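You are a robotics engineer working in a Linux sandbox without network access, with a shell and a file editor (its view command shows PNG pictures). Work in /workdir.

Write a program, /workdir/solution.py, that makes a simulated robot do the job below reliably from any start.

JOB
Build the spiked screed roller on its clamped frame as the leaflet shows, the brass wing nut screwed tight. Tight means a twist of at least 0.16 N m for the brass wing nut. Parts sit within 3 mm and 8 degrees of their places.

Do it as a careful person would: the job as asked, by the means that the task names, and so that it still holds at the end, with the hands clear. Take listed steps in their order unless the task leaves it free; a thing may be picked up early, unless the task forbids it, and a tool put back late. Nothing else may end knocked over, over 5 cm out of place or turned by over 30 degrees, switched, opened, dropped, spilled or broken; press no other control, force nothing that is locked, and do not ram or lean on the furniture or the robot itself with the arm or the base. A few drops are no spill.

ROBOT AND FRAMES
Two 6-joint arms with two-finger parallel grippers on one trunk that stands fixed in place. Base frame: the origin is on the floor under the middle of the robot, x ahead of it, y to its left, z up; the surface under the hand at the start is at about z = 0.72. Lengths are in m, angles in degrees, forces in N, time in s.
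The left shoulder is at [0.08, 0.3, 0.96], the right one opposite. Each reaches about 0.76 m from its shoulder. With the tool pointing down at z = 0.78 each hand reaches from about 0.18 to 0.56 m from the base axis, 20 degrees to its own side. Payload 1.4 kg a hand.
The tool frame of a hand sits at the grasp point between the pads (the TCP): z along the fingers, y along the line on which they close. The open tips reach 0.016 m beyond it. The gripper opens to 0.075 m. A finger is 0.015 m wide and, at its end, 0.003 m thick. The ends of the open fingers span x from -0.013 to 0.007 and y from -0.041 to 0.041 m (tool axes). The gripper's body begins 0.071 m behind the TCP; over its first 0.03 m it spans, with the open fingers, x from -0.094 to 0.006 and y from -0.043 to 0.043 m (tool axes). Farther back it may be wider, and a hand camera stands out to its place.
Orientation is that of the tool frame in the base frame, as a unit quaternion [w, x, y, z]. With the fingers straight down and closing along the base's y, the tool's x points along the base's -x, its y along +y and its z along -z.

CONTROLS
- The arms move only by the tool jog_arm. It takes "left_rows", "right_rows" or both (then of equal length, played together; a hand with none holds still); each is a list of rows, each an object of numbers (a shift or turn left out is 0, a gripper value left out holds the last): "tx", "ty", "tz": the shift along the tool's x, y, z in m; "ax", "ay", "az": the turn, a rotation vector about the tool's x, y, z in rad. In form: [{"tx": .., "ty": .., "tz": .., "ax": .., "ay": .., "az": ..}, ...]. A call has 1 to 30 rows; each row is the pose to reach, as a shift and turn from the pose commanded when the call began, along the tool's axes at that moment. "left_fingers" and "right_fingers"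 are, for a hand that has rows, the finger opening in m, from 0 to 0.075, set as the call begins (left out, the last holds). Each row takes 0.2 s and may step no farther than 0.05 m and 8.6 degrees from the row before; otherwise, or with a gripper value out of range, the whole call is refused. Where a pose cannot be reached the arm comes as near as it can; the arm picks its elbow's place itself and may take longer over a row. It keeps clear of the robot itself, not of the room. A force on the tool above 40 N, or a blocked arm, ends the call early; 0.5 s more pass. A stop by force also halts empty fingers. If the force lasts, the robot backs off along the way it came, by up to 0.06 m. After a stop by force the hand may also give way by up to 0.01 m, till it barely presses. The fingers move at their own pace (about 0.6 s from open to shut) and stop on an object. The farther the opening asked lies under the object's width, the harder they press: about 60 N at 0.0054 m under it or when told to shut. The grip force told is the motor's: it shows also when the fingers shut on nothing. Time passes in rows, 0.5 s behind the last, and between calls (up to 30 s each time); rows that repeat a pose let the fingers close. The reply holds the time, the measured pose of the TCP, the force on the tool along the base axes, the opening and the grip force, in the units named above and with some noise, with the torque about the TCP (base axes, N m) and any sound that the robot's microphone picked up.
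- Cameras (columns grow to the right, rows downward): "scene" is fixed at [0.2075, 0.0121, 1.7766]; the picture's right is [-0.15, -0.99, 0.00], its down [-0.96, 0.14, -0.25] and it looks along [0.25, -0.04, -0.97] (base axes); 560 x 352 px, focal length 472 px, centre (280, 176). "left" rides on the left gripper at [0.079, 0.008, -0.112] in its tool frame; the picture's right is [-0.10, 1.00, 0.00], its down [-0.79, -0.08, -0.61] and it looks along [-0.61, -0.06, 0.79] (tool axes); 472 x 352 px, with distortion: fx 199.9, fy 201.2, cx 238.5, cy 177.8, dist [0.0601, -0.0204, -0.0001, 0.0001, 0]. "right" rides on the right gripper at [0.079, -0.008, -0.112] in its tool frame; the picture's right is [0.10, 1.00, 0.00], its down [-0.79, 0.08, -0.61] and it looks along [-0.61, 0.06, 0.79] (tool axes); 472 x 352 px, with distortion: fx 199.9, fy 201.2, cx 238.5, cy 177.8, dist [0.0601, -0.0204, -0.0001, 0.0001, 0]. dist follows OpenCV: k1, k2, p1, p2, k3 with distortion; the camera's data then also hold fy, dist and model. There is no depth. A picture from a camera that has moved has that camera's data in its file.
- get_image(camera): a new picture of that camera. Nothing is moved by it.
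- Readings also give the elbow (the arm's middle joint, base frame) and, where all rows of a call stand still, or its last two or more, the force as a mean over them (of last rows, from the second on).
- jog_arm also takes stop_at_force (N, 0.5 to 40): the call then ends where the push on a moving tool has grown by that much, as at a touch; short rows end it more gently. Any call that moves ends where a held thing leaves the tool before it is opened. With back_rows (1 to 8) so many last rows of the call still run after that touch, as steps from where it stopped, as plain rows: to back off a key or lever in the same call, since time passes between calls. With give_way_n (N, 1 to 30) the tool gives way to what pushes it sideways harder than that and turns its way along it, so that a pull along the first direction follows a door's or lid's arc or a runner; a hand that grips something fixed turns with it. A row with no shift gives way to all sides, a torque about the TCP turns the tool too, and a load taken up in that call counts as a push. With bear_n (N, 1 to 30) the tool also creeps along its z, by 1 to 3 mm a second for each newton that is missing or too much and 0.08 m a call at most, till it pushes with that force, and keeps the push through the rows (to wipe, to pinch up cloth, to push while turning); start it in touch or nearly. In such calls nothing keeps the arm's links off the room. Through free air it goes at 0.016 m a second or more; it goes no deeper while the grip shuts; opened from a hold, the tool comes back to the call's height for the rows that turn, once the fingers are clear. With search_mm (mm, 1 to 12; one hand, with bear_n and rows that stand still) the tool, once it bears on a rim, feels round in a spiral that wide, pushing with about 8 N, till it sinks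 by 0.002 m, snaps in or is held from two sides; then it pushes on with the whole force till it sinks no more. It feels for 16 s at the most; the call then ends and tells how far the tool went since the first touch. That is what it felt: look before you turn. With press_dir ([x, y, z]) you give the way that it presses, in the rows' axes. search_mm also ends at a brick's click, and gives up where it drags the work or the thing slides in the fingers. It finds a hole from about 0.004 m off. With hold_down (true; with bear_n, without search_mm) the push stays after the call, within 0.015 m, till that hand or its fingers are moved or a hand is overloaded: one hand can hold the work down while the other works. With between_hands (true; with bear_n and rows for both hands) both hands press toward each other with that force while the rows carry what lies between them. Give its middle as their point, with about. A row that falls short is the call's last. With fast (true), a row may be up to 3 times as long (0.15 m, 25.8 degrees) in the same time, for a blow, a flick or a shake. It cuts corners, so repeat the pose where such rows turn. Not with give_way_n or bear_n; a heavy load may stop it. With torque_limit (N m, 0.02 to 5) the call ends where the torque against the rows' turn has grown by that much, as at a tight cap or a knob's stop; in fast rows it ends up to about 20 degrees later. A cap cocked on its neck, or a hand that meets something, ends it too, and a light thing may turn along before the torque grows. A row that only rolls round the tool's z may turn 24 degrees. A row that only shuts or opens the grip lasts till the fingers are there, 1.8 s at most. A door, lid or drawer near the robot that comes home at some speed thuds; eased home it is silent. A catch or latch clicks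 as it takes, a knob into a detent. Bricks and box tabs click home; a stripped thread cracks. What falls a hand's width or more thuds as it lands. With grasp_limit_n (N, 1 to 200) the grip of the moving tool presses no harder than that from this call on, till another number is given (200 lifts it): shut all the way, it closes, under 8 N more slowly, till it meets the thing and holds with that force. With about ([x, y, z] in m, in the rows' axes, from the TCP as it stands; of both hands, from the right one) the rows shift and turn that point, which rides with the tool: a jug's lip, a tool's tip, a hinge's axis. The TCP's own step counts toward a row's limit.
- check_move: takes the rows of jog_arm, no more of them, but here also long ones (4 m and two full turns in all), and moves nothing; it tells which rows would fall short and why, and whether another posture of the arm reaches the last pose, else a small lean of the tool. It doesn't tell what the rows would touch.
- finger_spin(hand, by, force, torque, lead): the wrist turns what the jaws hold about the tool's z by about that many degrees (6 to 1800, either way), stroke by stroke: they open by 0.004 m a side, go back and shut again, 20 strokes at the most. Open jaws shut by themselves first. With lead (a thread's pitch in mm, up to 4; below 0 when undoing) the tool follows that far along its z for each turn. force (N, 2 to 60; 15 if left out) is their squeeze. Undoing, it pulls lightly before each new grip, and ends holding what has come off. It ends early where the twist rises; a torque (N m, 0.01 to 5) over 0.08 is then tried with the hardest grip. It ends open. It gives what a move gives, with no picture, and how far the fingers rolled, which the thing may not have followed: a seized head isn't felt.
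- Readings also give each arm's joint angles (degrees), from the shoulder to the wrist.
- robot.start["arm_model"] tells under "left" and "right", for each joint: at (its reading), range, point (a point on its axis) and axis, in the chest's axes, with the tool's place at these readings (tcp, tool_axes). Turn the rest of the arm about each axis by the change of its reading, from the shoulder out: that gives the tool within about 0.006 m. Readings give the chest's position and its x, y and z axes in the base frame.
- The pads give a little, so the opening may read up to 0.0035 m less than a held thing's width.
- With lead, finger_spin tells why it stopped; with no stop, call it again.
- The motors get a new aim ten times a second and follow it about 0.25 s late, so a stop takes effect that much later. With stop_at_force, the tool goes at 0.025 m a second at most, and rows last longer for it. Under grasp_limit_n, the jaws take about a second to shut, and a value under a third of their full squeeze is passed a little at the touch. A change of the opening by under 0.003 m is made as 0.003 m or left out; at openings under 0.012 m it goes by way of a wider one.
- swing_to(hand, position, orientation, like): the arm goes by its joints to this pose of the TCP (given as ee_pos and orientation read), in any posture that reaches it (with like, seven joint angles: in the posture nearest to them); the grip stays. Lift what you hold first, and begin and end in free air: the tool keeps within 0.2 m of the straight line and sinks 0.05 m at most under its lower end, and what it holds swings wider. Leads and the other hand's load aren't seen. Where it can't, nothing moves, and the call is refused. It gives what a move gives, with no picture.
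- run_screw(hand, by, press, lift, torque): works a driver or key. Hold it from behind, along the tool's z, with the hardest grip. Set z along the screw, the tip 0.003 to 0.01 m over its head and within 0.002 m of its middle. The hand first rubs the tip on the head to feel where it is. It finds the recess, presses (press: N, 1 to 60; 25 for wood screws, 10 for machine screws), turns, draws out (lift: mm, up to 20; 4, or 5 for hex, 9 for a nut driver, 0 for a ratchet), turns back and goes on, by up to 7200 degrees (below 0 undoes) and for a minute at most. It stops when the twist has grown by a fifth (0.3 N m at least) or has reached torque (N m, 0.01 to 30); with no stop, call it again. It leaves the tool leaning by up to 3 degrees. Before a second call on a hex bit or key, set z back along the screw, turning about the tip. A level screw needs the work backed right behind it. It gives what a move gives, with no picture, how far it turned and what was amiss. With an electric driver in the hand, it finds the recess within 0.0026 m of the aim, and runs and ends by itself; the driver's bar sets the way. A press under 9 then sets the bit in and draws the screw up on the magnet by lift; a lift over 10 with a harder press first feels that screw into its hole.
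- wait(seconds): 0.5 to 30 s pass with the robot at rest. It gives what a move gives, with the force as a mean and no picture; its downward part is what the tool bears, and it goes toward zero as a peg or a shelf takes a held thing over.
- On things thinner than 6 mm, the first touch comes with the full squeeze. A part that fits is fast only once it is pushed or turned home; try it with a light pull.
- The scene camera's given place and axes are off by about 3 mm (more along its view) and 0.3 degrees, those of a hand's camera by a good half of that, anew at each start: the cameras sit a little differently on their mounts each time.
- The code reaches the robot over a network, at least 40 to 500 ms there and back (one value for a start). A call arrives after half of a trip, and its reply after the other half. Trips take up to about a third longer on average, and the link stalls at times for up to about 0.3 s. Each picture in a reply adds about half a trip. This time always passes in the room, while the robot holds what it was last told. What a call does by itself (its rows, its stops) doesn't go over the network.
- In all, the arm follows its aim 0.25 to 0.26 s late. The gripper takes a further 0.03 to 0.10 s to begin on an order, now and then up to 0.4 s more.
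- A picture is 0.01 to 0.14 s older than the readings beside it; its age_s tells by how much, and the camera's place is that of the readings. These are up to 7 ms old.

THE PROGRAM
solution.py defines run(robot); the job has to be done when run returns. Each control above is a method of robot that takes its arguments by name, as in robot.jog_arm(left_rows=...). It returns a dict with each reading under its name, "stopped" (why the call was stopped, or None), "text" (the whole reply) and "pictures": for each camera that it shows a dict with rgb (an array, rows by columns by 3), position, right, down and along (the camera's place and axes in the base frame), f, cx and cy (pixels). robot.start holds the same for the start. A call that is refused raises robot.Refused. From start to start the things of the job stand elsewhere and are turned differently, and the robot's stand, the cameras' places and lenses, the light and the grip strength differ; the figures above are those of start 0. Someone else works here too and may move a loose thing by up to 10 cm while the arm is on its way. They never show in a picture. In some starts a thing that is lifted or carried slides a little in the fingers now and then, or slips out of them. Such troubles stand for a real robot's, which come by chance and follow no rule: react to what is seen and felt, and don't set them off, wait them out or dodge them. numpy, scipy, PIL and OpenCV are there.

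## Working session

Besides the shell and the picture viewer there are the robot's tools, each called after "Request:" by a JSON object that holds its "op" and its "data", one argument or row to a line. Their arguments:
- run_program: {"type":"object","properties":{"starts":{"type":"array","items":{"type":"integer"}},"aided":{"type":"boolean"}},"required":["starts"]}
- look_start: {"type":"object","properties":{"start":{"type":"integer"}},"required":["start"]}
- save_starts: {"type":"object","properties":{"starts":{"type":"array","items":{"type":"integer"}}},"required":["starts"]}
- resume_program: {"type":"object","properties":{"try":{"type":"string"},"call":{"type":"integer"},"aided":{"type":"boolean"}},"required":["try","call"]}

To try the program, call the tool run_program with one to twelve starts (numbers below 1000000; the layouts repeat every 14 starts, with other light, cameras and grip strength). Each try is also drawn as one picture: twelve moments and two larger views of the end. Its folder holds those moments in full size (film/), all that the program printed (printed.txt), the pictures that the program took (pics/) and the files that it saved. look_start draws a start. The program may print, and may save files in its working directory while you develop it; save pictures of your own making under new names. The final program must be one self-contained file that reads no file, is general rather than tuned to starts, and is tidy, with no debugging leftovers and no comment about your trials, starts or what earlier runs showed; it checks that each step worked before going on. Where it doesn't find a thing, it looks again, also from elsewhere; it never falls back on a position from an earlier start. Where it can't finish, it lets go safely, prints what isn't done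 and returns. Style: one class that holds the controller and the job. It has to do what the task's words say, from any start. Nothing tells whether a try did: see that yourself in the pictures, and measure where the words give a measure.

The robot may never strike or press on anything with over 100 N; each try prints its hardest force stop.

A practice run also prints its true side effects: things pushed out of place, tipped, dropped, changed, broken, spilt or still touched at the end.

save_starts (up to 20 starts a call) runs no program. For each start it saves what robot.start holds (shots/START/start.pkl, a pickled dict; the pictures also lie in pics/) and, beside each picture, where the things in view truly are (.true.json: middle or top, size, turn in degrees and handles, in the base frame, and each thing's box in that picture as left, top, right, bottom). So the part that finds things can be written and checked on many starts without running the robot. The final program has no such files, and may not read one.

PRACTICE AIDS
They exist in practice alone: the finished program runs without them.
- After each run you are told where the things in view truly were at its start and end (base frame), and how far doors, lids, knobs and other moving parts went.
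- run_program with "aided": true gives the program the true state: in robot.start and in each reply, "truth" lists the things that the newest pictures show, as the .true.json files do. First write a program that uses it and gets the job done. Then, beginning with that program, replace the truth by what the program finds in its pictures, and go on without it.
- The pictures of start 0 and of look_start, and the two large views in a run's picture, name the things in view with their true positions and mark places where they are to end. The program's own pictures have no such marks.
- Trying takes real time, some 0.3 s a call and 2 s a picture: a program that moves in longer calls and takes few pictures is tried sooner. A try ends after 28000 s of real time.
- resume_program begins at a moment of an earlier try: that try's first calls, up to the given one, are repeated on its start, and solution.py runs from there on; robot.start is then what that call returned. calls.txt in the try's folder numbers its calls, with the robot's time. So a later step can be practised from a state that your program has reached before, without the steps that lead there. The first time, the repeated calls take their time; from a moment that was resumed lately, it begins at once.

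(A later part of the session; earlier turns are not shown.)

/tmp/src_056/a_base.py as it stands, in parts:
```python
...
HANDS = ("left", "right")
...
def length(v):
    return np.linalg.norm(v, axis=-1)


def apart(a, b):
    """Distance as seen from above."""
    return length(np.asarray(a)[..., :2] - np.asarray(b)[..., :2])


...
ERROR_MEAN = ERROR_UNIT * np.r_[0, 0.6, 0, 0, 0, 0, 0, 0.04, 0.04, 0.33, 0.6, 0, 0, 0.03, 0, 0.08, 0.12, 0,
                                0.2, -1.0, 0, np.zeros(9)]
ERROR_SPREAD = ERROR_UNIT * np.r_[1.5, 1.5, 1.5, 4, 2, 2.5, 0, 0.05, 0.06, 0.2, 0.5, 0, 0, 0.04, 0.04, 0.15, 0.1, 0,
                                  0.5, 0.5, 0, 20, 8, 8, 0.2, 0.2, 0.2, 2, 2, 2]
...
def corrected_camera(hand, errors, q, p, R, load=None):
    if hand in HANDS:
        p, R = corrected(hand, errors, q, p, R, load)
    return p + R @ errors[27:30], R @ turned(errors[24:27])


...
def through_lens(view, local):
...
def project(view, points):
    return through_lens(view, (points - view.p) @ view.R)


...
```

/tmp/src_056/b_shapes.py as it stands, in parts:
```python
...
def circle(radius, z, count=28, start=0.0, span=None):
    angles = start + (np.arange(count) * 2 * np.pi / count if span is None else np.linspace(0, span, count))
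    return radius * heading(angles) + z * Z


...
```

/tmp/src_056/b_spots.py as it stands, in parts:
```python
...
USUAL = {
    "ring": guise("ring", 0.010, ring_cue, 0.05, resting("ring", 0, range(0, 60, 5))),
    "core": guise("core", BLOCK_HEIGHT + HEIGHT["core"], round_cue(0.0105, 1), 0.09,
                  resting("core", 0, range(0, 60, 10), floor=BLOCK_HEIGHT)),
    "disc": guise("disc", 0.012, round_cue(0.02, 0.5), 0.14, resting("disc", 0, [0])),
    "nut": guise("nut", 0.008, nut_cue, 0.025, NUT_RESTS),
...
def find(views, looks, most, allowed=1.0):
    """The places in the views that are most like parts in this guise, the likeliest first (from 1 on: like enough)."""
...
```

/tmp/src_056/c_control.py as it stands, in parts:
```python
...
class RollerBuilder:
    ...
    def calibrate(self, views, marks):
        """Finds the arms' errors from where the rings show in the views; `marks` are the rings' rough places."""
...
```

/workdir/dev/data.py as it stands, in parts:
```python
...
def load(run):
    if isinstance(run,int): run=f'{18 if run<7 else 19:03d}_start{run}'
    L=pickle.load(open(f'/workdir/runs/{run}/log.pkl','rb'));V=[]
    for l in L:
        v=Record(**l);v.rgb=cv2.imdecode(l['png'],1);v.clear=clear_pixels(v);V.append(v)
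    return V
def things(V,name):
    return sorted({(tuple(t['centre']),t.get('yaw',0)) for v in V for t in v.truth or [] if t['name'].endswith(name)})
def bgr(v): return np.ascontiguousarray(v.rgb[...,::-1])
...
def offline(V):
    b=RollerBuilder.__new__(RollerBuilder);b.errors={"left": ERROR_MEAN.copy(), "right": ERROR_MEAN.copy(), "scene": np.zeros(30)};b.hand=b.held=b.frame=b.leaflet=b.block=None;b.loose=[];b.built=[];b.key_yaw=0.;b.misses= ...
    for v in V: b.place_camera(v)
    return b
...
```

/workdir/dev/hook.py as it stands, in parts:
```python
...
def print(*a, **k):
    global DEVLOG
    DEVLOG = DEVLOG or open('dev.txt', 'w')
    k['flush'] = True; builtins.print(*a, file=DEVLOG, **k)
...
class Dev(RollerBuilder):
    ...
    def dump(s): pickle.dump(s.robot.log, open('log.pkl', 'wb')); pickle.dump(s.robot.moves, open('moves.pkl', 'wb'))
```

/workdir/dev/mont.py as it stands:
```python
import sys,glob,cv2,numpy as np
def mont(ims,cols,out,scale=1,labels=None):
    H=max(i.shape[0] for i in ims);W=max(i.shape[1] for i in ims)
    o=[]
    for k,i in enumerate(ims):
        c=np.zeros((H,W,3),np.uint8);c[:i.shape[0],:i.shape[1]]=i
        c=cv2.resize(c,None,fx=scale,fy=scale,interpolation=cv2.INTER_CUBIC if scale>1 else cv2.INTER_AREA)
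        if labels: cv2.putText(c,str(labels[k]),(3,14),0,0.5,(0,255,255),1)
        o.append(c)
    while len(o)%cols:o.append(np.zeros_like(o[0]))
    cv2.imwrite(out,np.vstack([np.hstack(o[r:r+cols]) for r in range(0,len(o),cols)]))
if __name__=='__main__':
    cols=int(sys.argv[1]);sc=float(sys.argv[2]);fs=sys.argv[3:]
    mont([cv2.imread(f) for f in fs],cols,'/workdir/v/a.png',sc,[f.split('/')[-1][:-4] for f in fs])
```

```bash
cd /workdir; head -60 runs/057_start102/dev.txt | cut -c1-260; sed -n 1,250p src/b_spots.py
```

```text
[91 83s] checkpoint 0 cpu 35
frame [457.1 100.1 720. ] [('ri', 4.25), ('ri', 4.23), ('ri', 3.98), ('ri', 3.87), ('ri', 3.35), ('ri', 3.21), ('ri', 2.02), ('ri', 1.89), ('co', 1.58), ('di', 2.04), ('di', 1.73), ('nu', 5.89), ('co', 1.42)]
[94 118s] approach disc left fit yaw 40 tilt 45 cost 4.0 [325.7  54.9 720. ]
[95 118s] locate True score 0.51/0.51 moved [2.  2.1 0. ] vs truth [1.4 6.4 0. ] tilt 0/0
[105 130s] picked close look 0.62 [-0.  -0.4  1.6] widths [0.0388] lead [-5.5 -2.2 -7.6]
[109 134s] held ['0.64'] change [-0.  -0.1  2. ] [-0. -0. -0.] vs truth [ 2.2 -0.1  2.4] tilt 0/2
[111 142s] sweep disc left [  1.7  -1.6 -11. ] yaw -29 off -2 tilt 45 axle 0.49 at 0.7
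[117 150s] slid on t2.6,2.3 t2.5,-4.2 to 0.8350 of 0.8365 in 6 calls
[122 154s] SEATED disc [('0.51', array([0.1, 0.1, 2.5]))] [(0.768, 'disc')]
[122 154s] checkpoint 1 cpu 39
[125 160s] approach core left fit yaw -19 tilt 40 cost 0.7 [357.2 451.1 734. ]
[126 160s] locate None score 0.05/0.05 moved [0. 0. 0.] vs truth [-359.5  342.3    0. ] tilt 0/0 dyaw 21
Setback: the core is not where it was
[126 160s] checkpoint 1 cpu 40
[131 165s] NOT SEATED core [('0.02', array([-0.1, -0.2,  0.2]))] [(0.768, 'disc')]
[134 167s] NOT SEATED core [('-0.02', array([-0. ,  1.4, -3.4]))] [(0.768, 'disc')]
[137 170s] NOT SEATED core [('0.31', array([-4.9, -3. , -0.2]))] [(0.768, 'disc')]
[140 172s] SEATED core [('0.30', array([0.1, 0.2, 0.7]))] [(0.768, 'disc')]
[220 242s] searched [('ring', [668.0, 283.0], '4.04'), ('ring', [547.0, 266.0], '3.59'), ('ring', [415.0, 389.0], '3.59'), ('ring', [450.0, 266.0], '3.17'), ('ring', [383.0, 147.0], '3.14'), ('ring', [667.0, 137.0], '2.93'), ('ring', [319.0, 322.0], '2.16'), (
[223 265s] approach core left fit yaw 20 tilt 45 cost 1.7 [580.    5.8 734. ]
[224 265s] locate True score 0.42/0.42 moved [3.5 1.2 0. ] vs truth [-2.6 -1.  -0. ] tilt 0/0 dyaw -2
[233 275s] picked close look 0.43 [-0.   0.9  0.1] widths [0.0194] lead [ 0.6  0.6 -0.9]
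[238 280s] held ['0.56'] change [0.  0.4 2.3] [0.  0.  0.2] vs truth [ 2.5 -2.2  3.7] tilt 1/1 dyaw -2
[240 288s] sweep core left [ 0.7  0.6 -6.5] yaw -20 off 7 tilt 45 axle 0.42 at -0.7
[260 335s] slid on *-15 t2.1,4.0 t1.6,-3.6 *-157 *-157 *-158 to 0.7788 of 0.7740 in 20 calls
[265 339s] SEATED core [('0.41', array([ 0.3,  0.5, -2.1]))] [(0.768, 'disc'), (0.838, 'core')]
[265 339s] checkpoint 2 cpu 57
[268 354s] approach ring left fit yaw -20 tilt 45 cost 2.6 [546.7 265.9 720. ]
[269 354s] locate True score 0.52/0.52 moved [5.5 0.4 0. ] vs truth [9.  1.6 0. ] tilt 0/0 dyaw -2
[280 365s] picked close look 0.48 [ 0.  -0.8  2.7] widths [0.0564] lead [ -0.4  -1.  -16. ]
[285 370s] held ['0.44'] change [-0.  -0.8  3.9] [0.  0.  0.8] vs truth [10.3 -0.9  0.7] tilt 1/4 dyaw -1
[289 380s] sweep ring left [ 5.3 -1.5 -0.2] yaw -31 off -4 tilt 45 axle 0.50 at 0.3
[296 398s] slid on *-6 *-20 t9.3,2.3 t9.6,-3.6 to 0.8267 of 0.8348 in 7 calls
[301 402s] SEATED ring [] [(0.782, 'ring'), (0.838, 'core')]
[301 402s] checkpoint 3 cpu 69
[303 414s] approach ring left fit yaw 10 tilt 45 cost 2.1 [450.2 265.9 720. ]
[304 414s] locate False score 0.49/0.49 moved [9.9 0.3 0. ] vs truth [13.4  1.7  0. ] tilt 0/0 dyaw -3
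[306 417s] approach ring left fit yaw 10 tilt 45 cost 1.7 [459.9 268.  720. ]
[307 417s] locate True score 0.48/0.48 moved [-0.4 -0.5  0. ] vs truth [13.   1.2  0. ] tilt 0/0 dyaw -2
[313 423s] MISSED close look 0.02 [ 0.   0.2 -0. ] widths [0.07] lead [0. 0. 0.]
[315 426s] approach ring left fit yaw 10 tilt 45 cost 1.7 [459.6 267.4 720. ]
[316 426s] locate None score 0.01/0.15 moved [0. 0. 0.] vs truth [81.9  0.2  0. ] tilt 0/0 dyaw -9
Setback: the ring is not where it was
[316 426s] checkpoint 3 cpu 83
[321 430s] NOT SEATED ring [] [(0.782, 'ring'), (0.838, 'core')]
[324 432s] NOT SEATED ring [] [(0.782, 'ring'), (0.838, 'core')]
[327 435s] NOT SEATED ring [] [(0.782, 'ring'), (0.838, 'core')]
[330 437s] NOT SEATED ring [] [(0.782, 'ring'), (0.838, 'core')]
[333 439s] NOT SEATED ring [] [(0.782, 'ring'), (0.838, 'core')]
[419 515s] searched [('ring', [668.0, 281.0], '3.78'), ('ring', [417.0, 388.0], '3.75'), ('ring', [382.0, 147.0], '3.61'), ('ring', [666.0, 134.0], '2.89'), ('ring', [322.0, 323.0], '2.31'), ('ring', [380.0, 256.0], '2.26'), ('ring', [397.0, -79.0], '1.92'), (
[422 541s] approach ring left fit yaw 40 tilt 40 cost 2.8 [416.7 388.  720. ]
[423 541s] locate False score 0.49/0.49 moved [ 8.3 -1.6  0. ] vs truth [14.5 -1.6  0. ] tilt 0/0 dyaw -3
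[425 544s] approach ring left fit yaw 40 tilt 40 cost 2.0 [424.1 392.1 720. ]
[426 544s] locate True score 0.48/0.48 moved [0.2 1.5 0. ] vs truth [14.7 -0.   0. ] tilt 0/0 dyaw -2
  STOP 432 jog_arm stopped in row 1 (left hand): the force on the tool passed its limit at 42 N (the readings are from after the stop); the commanded pose is now the measured one
[432 550s] MISSED close look 0.46 [0.  0.1 3. ] widths [] lead [  1.2  -0.3 -15.6]
Setback: a move was stopped: stopped in row 1 (left hand): the force on the tool passed its limit at 42 N (the readings are from after the stop); the commanded pose is now the measured one
[432 550s] checkpoint 3 cpu 108
[437 556s] NOT SEATED ring [] [(0.782, 'ring'), (0.838, 'core')]
[440 558s] NOT SEATED ring [] [(0.782, 'ring'), (0.838, 'core')]


# ---------------------------------------------------------------- finding things on the table

CELL = 0.002
GRID = np.dstack(np.meshgrid(np.arange(0.04, 0.86, CELL), np.arange(-0.7, 0.7, CELL), [0.0], indexing="ij")).astype(np.float32)


def from_above(view, z):
    """The picture laid onto the level z as a map, and how finely it shows each cell (0: not at all)."""
    local = ((GRID + z * Z - view.p) @ view.R).astype(np.float32)
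    pixels = through_lens(view, local)
    distance = length(local)
    fineness = view.focal[0] / distance * np.sqrt(max(view.p[2] - z, 0) / distance) / 500
    return sample(view.rgb, pixels), sample(view.clear, pixels) * (local[..., 2] > 0.4 * distance) * np.minimum(fineness, 1.5)


def above_usual(image, rgb):
    """How far a colour measure exceeds its usual value, which is that of the bare table."""
    return (image - np.median(image[rgb[..., 1] > 0][::17])).clip(0) * (rgb[..., 1] > 0)


def cell_offsets(reach):
    """The places of the cells of a filter with this reach."""
    steps = np.arange(-int(reach / CELL) - 1, int(reach / CELL) + 2) * CELL
    return np.dstack(np.meshgrid(steps, steps, [0], indexing="ij"))


def band(inner, outer):
    """A filter that takes the mean over a circular band, and the direction of each of its cells."""
    offsets = cell_offsets(outer)
    kernel = np.clip(np.minimum(length(offsets) - inner, outer - length(offsets)) / CELL + 0.5, 0, 1)
    return (kernel / kernel.sum()).astype(np.float32), bearing(offsets).astype(np.float32)


def standing_out(image, size):
    """What rises above its surroundings and is smaller than `size`."""
    return cv2.morphologyEx(image, cv2.MORPH_TOPHAT, np.ones((int(size / CELL) | 1,) * 2, np.uint8))


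def roundness(rgb, radius):
    """How well the edges around each cell follow a circle."""
    kernel, angles = band(radius - CELL / 2, radius + CELL / 2)
    field = edge_field(rgb, 0.6, 0)
    return cv2.filter2D(field[..., 1], -1, kernel * np.sin(2 * angles)) - cv2.filter2D(field[..., 0], -1, kernel * np.cos(2 * angles))


def round_cue(radius, weight):
    """The cue of a round face with a bore in it."""
    return lambda rgb: roundness(rgb, radius) + weight * roundness(rgb, 0.0045)


def oblong_cue(long, wide):
    """How well the edges around each cell follow an oblong of this size, whichever way it is turned."""
    offsets = cell_offsets(np.hypot(long, wide) / 2)

    def cue(rgb):
        field, best = edge_field(rgb, 0.6, 0), 0
        for yaw in np.linspace(0, np.pi, 8 + int(long / 0.008), endpoint=False):
            along, across, _ = np.moveaxis(abs(offsets @ spin(2, yaw)) - [long / 2, wide / 2, 0], -1, 0)
            kernel = (1 - abs(np.maximum(along, across)) / (1.5 * CELL)).clip(0) * np.sign(along - across)
            best = np.maximum(best, cv2.filter2D(field @ [-np.cos(2 * yaw), np.sin(2 * yaw)], -1, kernel / abs(kernel).sum()))
        return best

    return cue


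def ring_cue(rgb):
    return cv2.filter2D(standing_out(cv2.blur(above_usual(blueness(rgb), rgb), (3, 3)), 0.08).clip(0, 0.8), -1, band(0.008, 0.024)[0])


def nut_cue(rgb):
    """Brass, or its glare, in a small patch with bare table around it."""
    level = np.log(rgb.astype(np.float32) + 10)
    brass = above_usual(np.minimum(level[..., 0], level[..., 1] + 0.05) - level[..., 2], rgb).clip(0, 0.8)
    bright, dark = (above_usual(sign * level[..., 1], rgb) for sign in (1, -1))
    patch = np.maximum(standing_out(brass, 0.024), 0.5 * standing_out(bright, 0.024))
    around = 0.8 * brass + 0.25 * (bright + dark).clip(0, 0.4)
    return cv2.filter2D(patch, -1, band(-1, 0.017)[0]) - cv2.filter2D(around, -1, band(0.025, 0.031)[0])


def handle_cue(rgb):
    level = np.log(rgb.astype(np.float32) + 10)
    return (level[..., 0] - level[..., 1] - 0.15).clip(0, 0.5)


def evidence(views, height, cue):
    """A map of how strongly the views agree that the cue shows at this height over each cell."""
    total, weights = np.zeros(GRID.shape[:2], np.float32), 0.3
    for view in views:
        rgb, weight = from_above(view, TABLE + height)
        if weight.any():
            weight = cv2.erode(weight, np.ones((9, 9), np.uint8)) ** 2
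            total, weights = total + weight * cue(rgb), weights + weight
    return total / weights


def peaks(field, most, least):
    """The table positions of a map's highest summits."""
    summits = (field >= cv2.dilate(field, np.ones((15, 15), np.uint8))) & (field > least)
    return GRID[summits][np.argsort(-field[summits])[:most]] + TABLE * Z


def nearest_views(views, p, most):
    """The views that show the place p most finely."""
    def fineness(view):
        around = project(view, p + circle(0.015, 0.008, 6))
        in_front = (p - view.p) @ view.R[:, 2] > 0.4 * length(p - view.p)
        return in_front * sample(view.clear, around[None]).mean() ** 2 * view.focal[0] / length(p - view.p)
    ranked = sorted(((fineness(view), i) for i, view in enumerate(views)), reverse=True)
    return [views[i] for value, i in ranked[:most] if value > 150]


def fit_turning(views, shape, p, rests, spread, tries=2):
    """Fits a shape whose turn about the vertical is unknown, starting from the most promising of these axes."""
    starts = []
    for rest in rests:
        R = rest.R
        matchers = [m for m, _ in (matcher(view, shape, p + rest.offset, R, 0.9, 2 * spread) for view in views) if m]
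        ps = p + rest.offset + spread * box(np.linspace(-1.5, 1.5, 7), np.linspace(-1.5, 1.5, 7), (0,))
        scores = sum((match(ps, np.broadcast_to(R, (len(ps), 3, 3))) for match in matchers), np.zeros(len(ps)))
        starts.append((scores.max(), ps[scores.argmax()], R))
    starts.sort(key=lambda start: -start[0])
    ways = freedom([0.5 * spread * X, 0.5 * spread * Y], [5 * DEG * Z])
    return max((fit(views, shape, p, R, ways, (0.9, 0.5)) for _, p, R in starts[:tries]), key=lambda found: found.score)


def resting(kind, tilt, yaws, roll=0, floor=0.0):
    """The axes of a part that rests with this tilt, and the way from its middle on the table to its origin."""
    rests = []
    for R in spin(2, np.array(yaws) * DEG) @ spin(0, tilt * DEG) @ spin(2, roll * DEG):
        points = np.vstack(SHAPES[kind][0].pieces) @ R.T
        rests.append(Record(R=R, offset=at_height(-R[:, 2] * HEIGHT[kind] / 2, floor - points[:, 2].min())))
    return rests


def guise(kind, height, cue, least, rests):
    """How a part shows: the height above the table at which its cue is clearest, and the least likeness that counts."""
    return Record(kind=kind, height=height, cue=cue, least=least, rests=rests)


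NUT_RESTS = sum((resting("nut", tilt, range(0, 360 if tilt else 180, 15), roll)
                 for tilt, roll in ((0, 0), (90, 0), (90, -17), (90, 17), (120, 0))), [])
USUAL = {
    "ring": guise("ring", 0.010, ring_cue, 0.05, resting("ring", 0, range(0, 60, 5))),
    "core": guise("core", BLOCK_HEIGHT + HEIGHT["core"], round_cue(0.0105, 1), 0.09,
                  resting("core", 0, range(0, 60, 10), floor=BLOCK_HEIGHT)),
    "disc": guise("disc", 0.012, round_cue(0.02, 0.5), 0.14, resting("disc", 0, [0])),
    "nut": guise("nut", 0.008, nut_cue, 0.025, NUT_RESTS),
    "collar": guise("collar", 0.010, round_cue(0.009, 0.5), 0.08, resting("collar", 0, [0])),
}
FALLEN = [
    guise("core", HEIGHT["core"], round_cue(0.0105, 1), 0.09, resting("core", 0, range(0, 60, 10))),
    guise("core", 0.010, oblong_cue(HEIGHT["core"], 0.023), 0.05, resting("core", 90, range(0, 360, 5), 30)),
    guise("disc", 0.020, oblong_cue(0.04, 0.016), 0.05, resting("disc", 90, range(0, 360, 15))),
    guise("collar", 0.009, oblong_cue(0.018, 0.013), 0.05, resting("collar", 90, range(0, 360, 15))),
]
LEAST_SCORE = {"ring": 0.2, "disc": 0.35, "collar": 0.38, "core": 0.28, "nut": 0.26}
HELD_SCORE = {"ring": 0.32, "disc": 0.45, "collar": 0.48, "core": 0.42, "nut": 0.4}
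SEATED_SCORE = {"disc": 0.25, "collar": 0.3, "core": 0.28, "nut": 0.3}


def find(views, looks, most, allowed=1.0):
    """The places in the views that are most like parts in this guise, the likeliest first (from 1 on: like enough)."""
    found = []
    field = evidence(views, looks.height, looks.cue) * allowed
    for p in peaks(field, most, 0.05):
        thing = fit_turning(nearest_views(views, p, 4), SHAPES[looks.kind], p, looks.rests, 0.002)
        thing.kind = looks.kind
        thing.likeness = thing.score * field[tuple(np.round((p - GRID[0, 0])[:2] / CELL).astype(int))] / looks.least
        found.append(thing)
    return sorted(found, key=lambda thing: -thing.likeness)


def find_frame(views):
    """The frame, found by its red handle."""
    field = evidence(views, 0.114, handle_cue)
    offsets = cell_offsets(0.078)
    starts = []
    for R in spin(2, np.arange(0, 180, 5) * DEG):
        along, across, _ = np.moveaxis(abs(offsets @ R), -1, 0)
        bar, around = (along < 0.056) & (across < 0.012), (along < 0.072) & (across < 0.03)
        response = cv2.filter2D(field, -1, (2 * bar / bar.sum() - around / around.sum()).astype(np.float32))
        starts.append((response.max(), peaks(response, 1, -1)[0], R))
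    _, handle, R = max(starts, key=lambda start: start[0])
    found = []
    for R in (R, R @ spin(2, np.pi)):
        p = handle - 0.155 * R[:, 0]
        near = nearest_views(views, p + 0.1 * Z, 12)
        for spread, blurs in ((0.005, (3, 1.5)), (0.0015, (1.0, 0.5))):
            frame = fit(near, SHAPES["frame"], p, R, freedom([spread * X, spread * Y], [6 * spread * Z]), blurs)
            p, R = frame.p, frame.R
        found.append(frame)
    return max(found, key=lambda frame: frame.score)


def find_leaflet(views, frame):
    """The middle of the lower edge of the leaflet that leans behind the frame."""
    near = nearest_views(views, frame.p + 0.25 * frame.R[:, 0], 12)
    ways = freedom([0.008 * frame.R[:, 0]], [6 * DEG * Z])
    edge = max((fit(near, solid([box((0,), (-0.12, 0.06), (0,))]), frame.p + ahead * frame.R[:, 0], frame.R, ways, (2, 1))
                for ahead in (0.23, 0.25, 0.27)), key=lambda found: found.score)
    sides = solid(*([box((0,), (y,), (0, 0.12)) @ spin(1, LEAFLET_LEAN).T] for y in (-0.215, 0.215)))
    ways = freedom([0.012 * edge.R[:, 1]])
    return max((fit(near, sides, edge.p + aside * edge.R[:, 1], edge.R, ways, (2,)) for aside in np.arange(-0.18, 0.2, 0.03)),
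               key=lambda found: found.score)


# ---------------------------------------------------------------- calibration

def adjust(errors, marks, sightings, softness):
    """Bundle adjustment: the errors and landmarks that best explain the sightings (view, landmark, pixel)."""
    spreads = {camera: ERROR_SPREAD if camera in HANDS else np.r_[np.zeros(24), [0.3 * DEG] * 3, 0.003, 0.003, 0.005]
               for camera in errors}
    means = {camera: ERROR_MEAN * (camera in HANDS) for camera in errors}
    sets = {}
    for camera in errors:
        own = [s for s in sightings if s[0].camera == camera]
        if own:
            views, indices, pixels = zip(*own)
            q = np.array([view.q for view in views])
            sets[camera] = Record(lens=views[0], q=q, indices=list(indices), pixels=np.array(pixels),
                                  p=np.array([view.read[0] for view in views]), R=np.array([view.read[1] for view in views]),
                                  load=joint_load(camera, q) if camera in HANDS else None)

    def unpack(x):
        found = {camera: means[camera] + spreads[camera] * e for camera, e in zip(errors, x[:90].reshape(3, 30))}
        return found, marks + np.c_[x[90:].reshape(-1, 2) * 0.02, np.zeros(len(marks))]

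    def residuals(x):
        found, points = unpack(x)
        out = [x]
        for camera, s in sets.items():
            p, R = corrected_camera(camera, found[camera], s.q, s.p, s.R, s.load)
            miss = (through_lens(s.lens, apply(back(R), points[s.indices] - p)) - s.pixels) / softness
            size = (miss ** 2).sum(-1, keepdims=True) / 4 + 1e-9
            out.append((miss * np.sqrt(np.log1p(size) / size)).ravel())
        return np.concatenate(out)

    start = [(errors[camera] - means[camera]) / np.maximum(spreads[camera], 1e-9) for camera in errors]
    return unpack(least_squares(residuals, np.r_[np.ravel(start), np.zeros(2 * len(marks))], ftol=1e-4, max_nfev=15).x)


def sighting(view, shape, p, R, spread):
    """Where a known thing's origin shows in one view, or None if it does not show well."""
    ray = (p - view.p) / length(p - view.p)
    across = np.cross(ray, view.R[:, 1])
    across *= spread / length(across)
    found = fit([view], shape, p, R, freedom([across, np.cross(ray, across)]))
    return project(view, found.p) if found.seen > 0.85 and found.score > 0.1 else None
```

View /workdir/runs/057_start102/film.png

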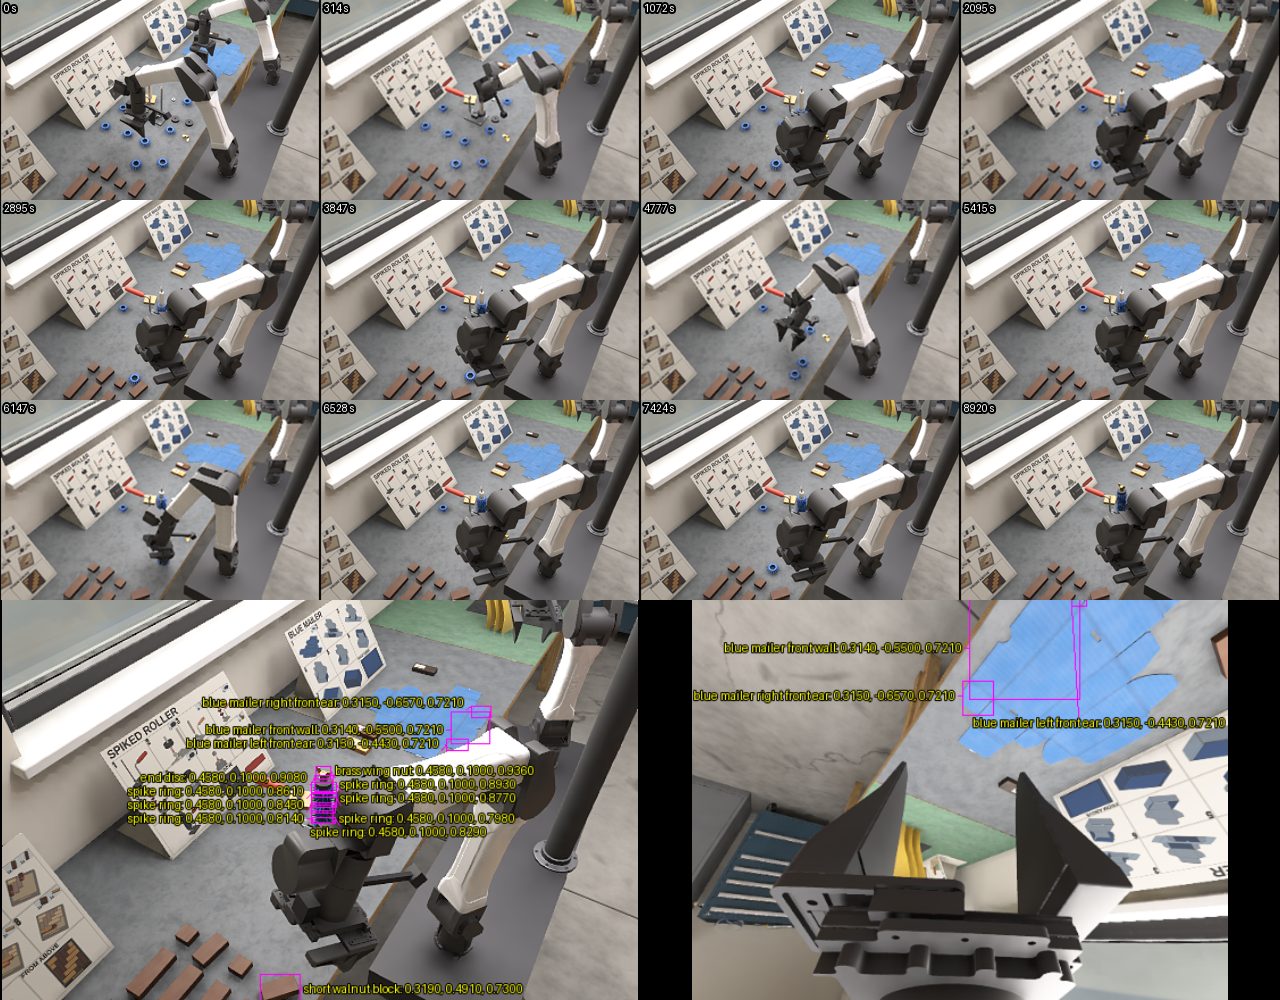

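```bash
cd /workdir; cat dev/data.py; cat dev/t_stock.py; ls -la runs/057_start102 | grep -v state | head; cat src/b_shapes.py | sed -n 1,209p
```

```text
import sys,glob,pickle,os;sys.path[:0]=['/workdir/dev']
os.environ.setdefault('OMP_NUM_THREADS','1')
exec(''.join(open(f).read() for f in sorted(glob.glob('/workdir/src/*.py'))))
from mont import mont
np.set_printoptions(precision=2,suppress=True,linewidth=170)
def load(run):
    if isinstance(run,int): run=f'{18 if run<7 else 19:03d}_start{run}'
    L=pickle.load(open(f'/workdir/runs/{run}/log.pkl','rb'));V=[]
    for l in L:
        v=Record(**l);v.rgb=cv2.imdecode(l['png'],1);v.clear=clear_pixels(v);V.append(v)
    return V
def things(V,name):
    return sorted({(tuple(t['centre']),t.get('yaw',0)) for v in V for t in v.truth or [] if t['name'].endswith(name)})
def bgr(v): return np.ascontiguousarray(v.rgb[...,::-1])
def draw(v,items,centre=None,size=60,zoom=5,flip=True):
    c=project(v,items[0][1] if centre is None else centre);x0,y0=int(c[0])-size//2,int(c[1])-size//2
    im=cv2.warpAffine(bgr(v),np.array([[zoom,0,-zoom*x0+(zoom-1)/2],[0,zoom,-zoom*y0+(zoom-1)/2]],float),(size*zoom,size*zoom),flags=cv2.INTER_CUBIC)
    for g,p,R in [(g,p,R) for shape,p,R in items for g in shape]:
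        pts,n=outline(v,g.pieces,p,R);uv=project(v,pts@R.T+p)
        if not len(uv): continue
        for u,ok in zip(uv,sample(v.clear,uv[None])[0]): cv2.circle(im,tuple(np.round((u-[x0,y0])*zoom+(zoom-1)/2).astype(int).tolist()),0 if zoom<4 else 1,(0,255,0) if ok>.5 else (0,0,255),-1)
    return np.ascontiguousarray(im[::-1,::-1]) if flip and v.camera!='scene' else im
def offline(V):
    b=RollerBuilder.__new__(RollerBuilder);b.errors={"left": ERROR_MEAN.copy(), "right": ERROR_MEAN.copy(), "scene": np.zeros(30)};b.hand=b.held=b.frame=b.leaflet=b.block=None;b.loose=[];b.built=[];b.key_yaw=0.;b.misses=0;b.chance=np.random.default_rng(0);b.cleared=.3;b.searches=0;b.aim=dict(PARKED);b.command=dict(PARKED);b.lead={h:np.zeros(3) for h in HANDS};b.reading={h+'_gripper_width':.075 for h in HANDS}
    for v in V: b.place_camera(v)
    return b
def calibrated(i):
    V=load(i);b=offline(V);b.errors,b.marks=pickle.load(open(f'/tmp/cal{i}.pkl','rb'))[:2]
    for v in V: b.place_camera(v)
    return b,V
def state(run,n):
    b=RollerBuilder.__new__(RollerBuilder);vars(b).update(pickle.load(open(f'/workdir/runs/{run}/state_{n}.pkl','rb')));b.reading={h+'_gripper_width':.05 for h in HANDS};return b
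exec(open('/workdir/dev/data.py').read())
for i in map(int,sys.argv[1:]):
    b,V=calibrated(i);b.frame=find_frame(V);b.leaflet=find_leaflet(V,b.frame);b.take_stock(V)
    places = np.array([at_height(thing.p, TABLE) for thing in b.loose])
    b.bare_spots = np.array([a + s * (c - a) for a in places for c in places for s in (.15, .4)])
    T=things(V,'brass wing nut')[0]
    print(i,' '.join('%s %.2f'%(t.kind[:2],t.likeness) for t in b.loose),'nutyaw %.0f'%(wrap(bearing([t for t in b.loose if t.kind=='nut'][0].R[:,0])-T[1]*DEG,np.pi)/DEG),flush=True)
    pickle.dump(vars(b),open(f'/tmp/world{i}.pkl','wb'))
total 394532
drwxr-xr-x  4 agent agent      4096 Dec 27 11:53 .
drwxr-xr-x 92 agent agent      4096 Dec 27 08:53 ..
-rw-r--r--  1 agent agent    126433 Jan  1  1970 calls.txt
-rw-r--r--  1 agent agent     84139 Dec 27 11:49 dev.txt
drwxr-xr-x  2 agent agent      4096 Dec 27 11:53 film
-rw-r--r--  1 agent agent   1823159 Jan  1  1970 film.png
-rw-r--r--  1 agent agent 399904624 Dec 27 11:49 log.pkl
-rw-r--r--  1 agent agent    643616 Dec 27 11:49 moves.pkl
drwxr-xr-x  2 agent agent    110592 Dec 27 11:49 pics


# ---------------------------------------------------------------- shapes

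def circle(radius, z, count=28, start=0.0, span=None):
    angles = start + (np.arange(count) * 2 * np.pi / count if span is None else np.linspace(0, span, count))
    return radius * heading(angles) + z * Z


def cylinder(radius, bottom, top, count=28, start=0.0):
    return np.vstack([circle(radius, z, count, start) for z in (bottom, top)])


def hexagon(across_flats, z):
    return circle(across_flats / np.sqrt(3), z, 6, 30 * DEG)


def box(xs, ys, zs):
    return np.array(list(itertools.product(xs, ys, zs)), float)


def lying(piece, z):
    """A piece made along z, laid along x at the height z."""
    return piece[:, [2, 0, 1]] + z * Z


def ring_pieces():
    wedge = np.vstack([circle(0.018, z, 6, -30 * DEG, 60 * DEG) for z in (0, 0.016)]
                      + [hexagon(across, z)[[0, 5]] for across, z in
                         ((0.0232, 0), (0.0208, 0.002), (0.0208, 0.014), (0.0232, 0.016))])
    spike = np.vstack([circle(0.002, 0.017, 6), circle(0.0006, 0.029, 6)])
    return ([wedge @ spin(2, a).T for a in np.arange(6) * 60 * DEG]
            + [lying(spike, z) @ spin(2, a).T for z in (0.004, 0.012) for a in np.arange(18) * 20 * DEG])


def solid(*groups, tint=0):
    """A shape made of groups of convex pieces; the outline of each group shows in a picture."""
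    return [Record(pieces=pieces, tint=tint) for pieces in groups]


def washer(radius, height):
    return solid([cylinder(radius, 0, height)], [circle(radius, height)], [circle(0.0045, height, 16)])


def nut_pieces():
    oval = (circle(1, 0, 16) * [0.0114, 0.0058, 0]) @ spin(2, 57 * DEG).T + [0.012, 0.0107, 0]
    wing = np.vstack([oval + side * 0.0015 * Z for side in (-1, 1)])[:, [0, 2, 1]]
    return [cylinder(0.008, 0, 0.0105), wing, wing * [-1, 1, 1]]


def finger(opening, side):
    """Points on a finger in tool axes. It is a wedge, flat toward the camera and thickest on that side."""
    z = np.array([0.016, 0.006, -0.004, -0.014, -0.024, -0.033, -0.041, -0.049, -0.061])[:, None]
    edge, thin, thick = (np.interp(-z, (-0.016, 0.024, 0.04, 0.049), values) for values in
                         ((-0.012, -0.049, -0.071, -0.094), (0.003, 0.01, 0.014, 0.015), (0.003, 0.02, 0.026, 0.028)))
    share = np.linspace(0, 1, 5)
    return np.vstack([np.dstack(np.broadcast_arrays(edge + share * (0.005 - edge), side * (opening / 2 + y), z)).reshape(-1, 3)
                      for y in (0, thin + share * (thick - thin))])


# A part's origin is the middle of its foot. The frame's is on the table under the axle, with x toward the handle.
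AXLE_TIP, AXLE_SHOULDER, BLOCK_HEIGHT, LEAFLET_LEAN = 0.215, 0.042, 0.014, 30 * DEG
HEIGHT = {"ring": 0.016, "disc": 0.012, "collar": 0.010, "core": 0.128, "nut": 0.021}
TIP, CORE_TOP = TABLE + AXLE_TIP, TABLE + AXLE_SHOULDER + HEIGHT["disc"] + HEIGHT["core"]
SHAPES = {
    "ring": solid(ring_pieces(), tint=1) + solid([hexagon(0.0215, HEIGHT["ring"])]),
    "disc": washer(0.02, HEIGHT["disc"]),
    "collar": washer(0.009, HEIGHT["collar"]),
    "core": solid([np.vstack([hexagon(0.02, 0), hexagon(0.02, HEIGHT["core"])])], [hexagon(0.02, HEIGHT["core"])],
                  [circle(0.0045, HEIGHT["core"], 16)]),
    "nut": solid(nut_pieces(), tint=2) + solid(nut_pieces()),
    "frame": solid([box((-0.02, 0.08), (-0.04, 0.04), (0.006,))], [cylinder(0.004, AXLE_SHOULDER, AXLE_TIP, 16)],
                   [cylinder(0.004, 0.04, 0.1, 16) + 0.068 * X], [lying(cylinder(0.013, 0.1, 0.21, 16), 0.114)]),
}


# ---------------------------------------------------------------- fitting shapes to pictures

def blueness(rgb):
    level = np.log(rgb.astype(np.float32) + 10)
    return level[..., 2] - level[..., 0]


def brassiness(rgb):
    """Yellow, or the white of its glare."""
    return (rgb[..., 1].astype(np.float32) - 195).clip(0) / 85 - blueness(rgb)


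def edge_field(rgb, blur, tint, zoom=1):
    """At each pixel a vector for the edge there, of length 0 to 1.

    With a tint (1: blue, 2: brass) it points away from that colour. Otherwise it has no sign, so its angle is doubled.
    """
    image = (blueness, brassiness)[tint - 1](rgb) if tint else np.log(rgb.astype(np.float32) + 25)
    image = cv2.GaussianBlur(cv2.resize(image, None, fx=zoom, fy=zoom, interpolation=cv2.INTER_CUBIC), (0, 0), blur * zoom)
    scale = zoom * np.hypot(blur, 0.8) / 8
    gx, gy = cv2.Sobel(image, -1, 1, 0, scale=scale), cv2.Sobel(image, -1, 0, 1, scale=scale)
    if tint:
        return -np.dstack([gx, gy]) / (np.hypot(gx, gy) + 0.15)[..., None]
    size = np.sqrt((gx * gx + gy * gy).mean(-1))
    return np.dstack([(gx * gx - gy * gy).mean(-1), 2 * (gx * gy).mean(-1)]) / (size * (size + 0.07) + 1e-6)[..., None]


def paint(mask, pixels):
    cv2.fillConvexPoly(mask, cv2.convexHull(np.round(pixels * 16).astype(np.int32)), 1, cv2.LINE_8, 4)


def clear_pixels(view):
    """1 where the picture is not covered by its own gripper or by the robot's chest."""
    rows, columns = view.rgb.shape[:2]
    coarse = np.dstack(np.meshgrid(np.arange(2, columns, 4), np.arange(2, rows, 4)))
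    chest = False
    for z in (0.88, 0.92, 0.96):
        if view.p[2] > z:
            x, y, _ = on_level(view, coarse, z).T
            chest = chest | (x < CHEST_FRONT) & (abs(y) < 0.36)
    covered = cv2.resize((np.zeros(len(coarse.reshape(-1, 2)), np.uint8) | chest).reshape(coarse.shape[:2]), (columns, rows))
    if view.camera in HANDS:
        p, R = forward(view.camera, view.q)[:2]
        for piece in (finger(view.opening, 1), finger(view.opening, -1), box((-0.1, 0.006), (-0.05, 0.05), (-0.06, -0.09))):
            paint(covered, through_lens(view, (piece @ R.T + p - view.read[0]) @ view.read[1]))
    covered[[0, -1]] = covered[:, [0, -1]] = 1
    return 1 - cv2.dilate(covered, np.ones((7, 7), np.uint8)).astype(np.float32)


def outline(view, pieces, p, R, most=200):
    """Points on the outline of a group of pieces in this view, and the outward direction at each."""
    images = [project(view, piece @ R.T + p).clip(-300, 900) for piece in pieces]
    hulls = [cv2.convexHull(image.astype(np.float32), returnPoints=False)[:, 0] for image in images]
    a, b = (np.vstack([piece[np.roll(hull, k)] for piece, hull in zip(pieces, hulls)]) for k in (0, -1))
    ends = np.cumsum(length(project(view, a @ R.T + p) - project(view, b @ R.T + p)).clip(0.2, 600))
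    share = np.interp(np.arange(0.1, ends[-1]), np.r_[0, ends], np.arange(len(ends) + 1))
    edge = share.astype(int)
    points = a[edge] + (share - edge)[:, None] * (b - a)[edge]
    pixels = project(view, points @ R.T + p)
    along = project(view, (points + 0.01 * (b - a)[edge]) @ R.T + p) - pixels
    outward = along[:, ::-1] * [1, -1] / (length(along)[:, None] + 1e-12)
    outer = np.arange(len(points))
    if len(pieces) > 1:
        corner = np.vstack(images).min(0) - 2
        union = np.zeros(((np.vstack(images).max(0) - corner + 2) * 4).astype(int)[::-1], np.uint8)
        for image in images:
            paint(union, (image - corner) * 4)
        outer = outer[sample(union, (pixels + 0.5 * outward - corner)[None, :30000] * 4)[0] == 0]
    chosen = outer[np.linspace(0, len(outer) - 1, min(most, len(outer))).astype(int)]
    return points[chosen], outward[chosen]


def matcher(view, shape, p, R, blur, reach):
    """For poses near (p, R), a function that tells how well the shape's outlines lie on the picture's edges.

    Also gives the share of the outlines that is in sight.
    """
    tints = sorted({group.tint for group in shape})
    points, wanted = [], []
    for group in shape:
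        on, outward = outline(view, group.pieces, p, R)
        vectors = np.zeros((len(on), len(tints), 2))
        vectors[:, tints.index(group.tint)] = heading(bearing(outward) * (1 if group.tint else 2))[:, :2]
        points.append(on)
        wanted.append(vectors / np.sqrt(max(len(on), 1)))
    points, wanted = np.vstack(points), np.vstack(wanted)
    pixels = project(view, points @ R.T + p)
    seen = sample(view.clear, pixels[None])[0] > 0.5
    if seen.sum() < 8:
        return None, 0.0
    points, pixels, wanted = points[seen], pixels[seen], wanted[seen].ravel() / length(wanted[seen]).sum()
    margin = 3 * blur + 3 + reach * view.focal[0] / length(p - view.p)
    low, high = (pixels.min(0) - margin).clip(0).astype(int), (pixels.max(0) + margin).astype(int)
    field = np.dstack([edge_field(view.rgb[low[1]:high[1], low[0]:high[0]], blur, tint, 2) for tint in tints])

    def match(ps, Rs):
        local = points @ back(view.R.T @ Rs) + ((ps - view.p) @ view.R)[:, None]
        return sample(field, (through_lens(view, local) - low) * 2 + 0.5).reshape(len(ps), -1) @ wanted

    return match, seen.mean()


def freedom(shifts, turns=(), lever=(0, 0, 0)):
    """The ways in which a fit may change a pose; each vector is as long as the change that is to be expected.

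    `lever` leads from the point that the turns are about to the shape's origin.
    """
    return np.array([np.r_[v, 0, 0, 0] for v in shifts] + [np.r_[np.cross(v, lever), v] for v in turns])


def fit(views, shape, p, R, ways, blurs=(1.3, 0.5), stiffness=0.003):
    """The pose near (p, R) at which the shape best fits the views, with a score from 0 to 1."""
    chance = np.random.default_rng(0)
    mean, scatter = np.zeros(len(ways)), np.eye(len(ways))
    best = Record(p=p, R=R, score=0.0, seen=0.0)
    reach = 2.5 * length(ways[:, :3]).max() + 0.06 * length(ways[:, 3:]).max()
    for blur in blurs:
        matchers = [m for m in (matcher(view, shape, best.p, best.R, blur, reach) for view in views) if m[0]]
        if not matchers:
            break
        weights = np.array([seen for _, seen in matchers])
        for _ in range(5):
            trials = mean + chance.standard_normal((40 * len(ways), len(ways))) @ np.linalg.cholesky(scatter).T
            trials[0] = mean
            changes = trials @ ways
            ps, Rs = p + changes[:, :3], turned(changes[:, 3:]) @ R
            scores = weights @ [match(ps, Rs) for match, _ in matchers] / weights.sum()
            leaders = trials[np.argsort(stiffness * (trials ** 2).sum(1) - scores)[:5 * len(ways)]]
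            mean, scatter = leaders.mean(0), 0.1 * scatter + 1.2 * np.atleast_2d(np.cov(leaders.T))
        change = mean @ ways
        best = Record(p=p + change[:3], R=turned(change[3:]) @ R, score=scores.max(), seen=weights.max())
        scatter = 4 * scatter + 0.01 * np.eye(len(ways))
    return best
```

```bash
cd /workdir; df -h . | tail -1; cat > /tmp/cut.py <<'E'
import pickle,sys,os
for run in sys.argv[1:]:
    L=pickle.load(open(f'/workdir/runs/{run}/log.pkl','rb'))
    n=[i for i,l in enumerate(L) if l['tag'] not in('survey','get_bearings')][0]
    os.makedirs(f'/workdir/runs/cut_{run}',exist_ok=True)
    pickle.dump(L[:n+120],open(f'/workdir/runs/cut_{run}/log.pkl','wb')); print(run,n,len(L))
E
python /tmp/cut.py 057_start102
cat > dev/t_cal.py <<'E'
exec(open('/workdir/dev/data.py').read())
import time
for run in sys.argv[1:]:
    A=load(run);n=[i for i,v in enumerate(A) if v.tag not in('survey','get_bearings')][0];V=A[:n];b=offline(V)
    T=np.array([c for c,_ in things(V[:1],'spike ring')])
    marks=np.array([r.p for r in find(V[:1],USUAL['ring'],14)[:8]])
    print(run,n,'marks err',[(apart(T,m).min()*1000).round(1) for m in marks], len(things(V,'spike ring')))
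    _adj=adjust
    def adjust(errors,marks,sightings,softness):
        e,m=_adj(errors,marks,sightings,softness)
        out=[]
        for cam in ('left','right','scene'):
            r=[]
            for v,i,px in sightings:
                if v.camera==cam:
                    p,R=corrected_camera(cam,e[cam],v.q,*v.read);r.append(length(through_lens(v,(m[i]-p)@R)-px))
            r=np.array(r);out.append('%s n%d med %.2f p90 %.2f'%(cam,len(r),np.median(r),np.percentile(r,90)) if len(r) else '')
        print('  soft',softness,*out);global LAST;LAST=e,m,sightings
        return e,m
    b.calibrate(V,marks);adjust=_adj
    e,m,S=LAST
    print('  marks',[((x-T[apart(T,x).argmin()])[:2]*1000).round(1).tolist() for x in m])
    for h in HANDS: print('  ',h,((e[h]-ERROR_MEAN)/np.maximum(ERROR_SPREAD,1e-9)).round(1))
E
python dev/t_cal.py cut_057_start102 057_start106 057_start105 057_start99
```

```text
/dev/vda        252G  5.2G   76G   7% /
057_start102 29 1505
cut_057_start102 29 marks err [np.float64(1.4), np.float64(0.4), np.float64(1.4), np.float64(2.2), np.float64(671.1), np.float64(556.8), np.float64(591.6), np.float64(274.3)] 8
  soft 3.0 left n41 med 1.76 p90 19.10 right n51 med 1.59 p90 8.43 scene n8 med 2.31 p90 4.27
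  soft 1.4 left n35 med 1.12 p90 6.24 right n49 med 1.43 p90 6.21 scene n8 med 1.84 p90 4.60
  soft 0.6 left n31 med 0.83 p90 2.47 right n43 med 0.66 p90 3.70 scene n8 med 2.01 p90 5.08
  soft 0.3 left n39 med 0.40 p90 0.97 right n41 med 0.55 p90 2.07 scene n6 med 0.47 p90 1.76
  marks [[5.5, -1.0], [5.8, -3.7], [1.3, -4.7], [3.5, -0.4], [386.9, -553.3], [396.0, -403.1], [123.9, -553.5], [-3.8, -276.6]]
   left [-1.1  0.1  0.1 -0.2 -0.7 -0.9  0.  -0.8  0.7 -0.7  1.8  0.   0.   0.   0.  -0.  -0.7  0.   1.1  0.9  0.   0.2  1.   1.3 -1.   0.2 -0.1  0.5  0.5 -0.6]
   right [-0.4 -1.3  1.  -0.1  1.   0.1  0.   0.6  0.1 -0.4 -0.3  0.   0.  -0.   0.  -0.   0.1  0.  -0.   0.2  0.  -0.5  1.  -0.6 -2.2 -0.2 -0.5  1.2 -0.3  0.7]
057_start106 24 marks err [np.float64(9.4), np.float64(9.1), np.float64(8.1), np.float64(9.6), np.float64(9.8), np.float64(10.3), np.float64(10.7), np.float64(11.3)] 8
  soft 3.0 left n77 med 0.62 p90 1.70 right n54 med 1.22 p90 3.63 scene n8 med 0.52 p90 0.88
  soft 1.4 left n77 med 0.46 p90 1.33 right n56 med 0.76 p90 3.30 scene n8 med 0.28 p90 0.67
  soft 0.6 left n73 med 0.35 p90 0.93 right n53 med 0.54 p90 1.34 scene n8 med 0.38 p90 0.45
  soft 0.3 left n70 med 0.21 p90 0.34 right n44 med 0.19 p90 0.35 scene n8 med 0.13 p90 0.22
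  marks [[3.5, 4.3], [2.9, 3.8], [3.4, 3.4], [3.0, 3.9], [3.8, 4.4], [4.1, 4.5], [2.9, 5.1], [4.6, 5.3]]
   left [ 0.6 -0.1 -0.3  0.3  0.9  0.2  0.  -0.2  0.5 -1.   0.6  0.   0.  -0.  -0.   0.  -0.3  0.   0.4 -0.1  0.   0.3  0.4 -0.1 -1.   0.3  0.2  0.1 -0.1  0.3]
   right [ 0.2 -0.5  0.1 -1.   0.3 -0.3  0.   0.1  0.6 -0.5  0.5  0.   0.  -0.   0.  -0.  -1.3  0.  -0.1  0.6  0.  -0.5  0.8  0.4 -0.6 -0.2 -0.4  0.5  0.5  0.4]
057_start105 28 marks err [np.float64(1.4), np.float64(1.7), np.float64(2.3), np.float64(3.7), np.float64(2.6), np.float64(2.7), np.float64(5.1), np.float64(2.8)] 8
  soft 3.0 left n87 med 0.86 p90 1.91 right n80 med 0.67 p90 3.15 scene n8 med 0.61 p90 1.31
  soft 1.4 left n86 med 0.62 p90 1.65 right n77 med 0.55 p90 1.86 scene n8 med 0.53 p90 0.97
  soft 0.6 left n82 med 0.52 p90 1.03 right n75 med 0.40 p90 1.08 scene n8 med 0.38 p90 0.46
  soft 0.3 left n71 med 0.36 p90 0.66 right n68 med 0.26 p90 0.60 scene n8 med 0.07 p90 0.23
  marks [[-0.6, 0.4], [-0.3, 1.0], [-3.7, 2.2], [-1.4, 2.8], [-1.5, 2.4], [0.3, 1.8], [1.8, 3.1], [0.4, 1.7]]
   left [ 0.5 -0.4 -0.   0.   1.2  1.4  0.   0.2 -0.  -1.1  0.2  0.   0.  -0.  -0.  -0.  -0.8  0.   0.3  1.1  0.   0.1 -0.2 -0.1 -0.8 -1.1 -0.9  1.1  2.  -0.5]
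   right [ 0.5  0.   0.2  0.1  0.5 -0.4  0.   0.4  1.  -0.5 -0.8  0.   0.   0.   0.  -0.  -0.3  0.   0.3 -0.8  0.   0.3  0.2 -0.2 -0.2  0.1 -0.2  0.8 -0.1  0.4]
057_start99 27 marks err [np.float64(4.4), np.float64(3.1), np.float64(4.2), np.float64(4.3), np.float64(4.4), np.float64(3.8), np.float64(3.0), np.float64(1.9)] 8
  soft 3.0 left n83 med 0.84 p90 6.22 right n85 med 0.67 p90 1.84 scene n8 med 0.47 p90 0.60
  soft 1.4 left n79 med 0.59 p90 1.37 right n85 med 0.57 p90 1.55 scene n8 med 0.31 p90 0.43
  soft 0.6 left n74 med 0.52 p90 1.05 right n79 med 0.50 p90 1.00 scene n8 med 0.22 p90 0.27
  soft 0.3 left n69 med 0.24 p90 0.51 right n71 med 0.26 p90 0.58 scene n8 med 0.08 p90 0.16
  marks [[-2.0, 2.5], [-2.2, 1.6], [-2.5, 2.4], [-1.7, 2.1], [-2.2, 2.3], [-2.2, 2.6], [-1.4, 3.3], [-1.9, 2.0]]
   left [ 0.3 -0.  -0.4 -0.4  0.3 -0.7  0.  -0.5  0.6 -1.   0.1  0.   0.  -0.  -0.  -0.  -0.2  0.  -0.2  0.6  0.  -0.6  0.5  0.1 -0.1 -0.2 -0.3  0.3  0.5 -1.2]
   right [ 0.  -0.4  0.3  0.2 -0.2  1.4  0.   0.   0.2  0.  -0.7  0.   0.  -0.   0.   0.  -0.7  0.  -0.4  1.2  0.   0.2 -0.3  0.1  0.  -0.2 -0.3  1.   0.4  0.7]
```

```bash
cd /workdir; cat > /tmp/t.py <<'E'
exec(open('/workdir/dev/data.py').read())
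A=load('cut_057_start102');V=A[:1];b=offline(V);v=V[0]
T=np.array([c for c,_ in things(A[:29],'spike ring')])
im=cv2.resize(bgr(v),None,fx=2,fy=2,interpolation=cv2.INTER_CUBIC)
for i,r in enumerate(find(V,USUAL['ring'],24)):
    print(i,(r.p[:2]*1000).round(),'score %.2f like %.2f err %.0f'%(r.score,r.likeness,apart(T,r.p).min()*1000))
    u=(project(v,r.p)*2).astype(int).tolist();cv2.circle(im,u,30,(0,255,0),1);cv2.putText(im,str(i),u,0,.6,(0,0,255),2)
cv2.imwrite('v/a.png',im)
E
python /tmp/t.py
```

```text
0 [412. 385.] score 0.32 like 2.22 err 1
1 [662. 286.] score 0.30 like 2.02 err 0
2 [666. 141.] score 0.31 like 1.75 err 1
3 [543. 268.] score 0.28 like 1.64 err 2
4 [ 781. -632.] score 0.20 like 0.51 err 671
5 [ 780. -488.] score 0.18 like 0.51 err 557
6 [ 561. -646.] score 0.16 like 0.40 err 592
7 [ 413. -349.] score 0.08 like 0.27 err 274
8 [ 557. -433.] score 0.10 like 0.27 err 389
9 [ 745. -704.] score 0.08 like 0.17 err 714
10 [309. 352.] score 0.10 like 0.12 err 35
11 [325. 326.] score 0.06 like 0.06 err 10
```

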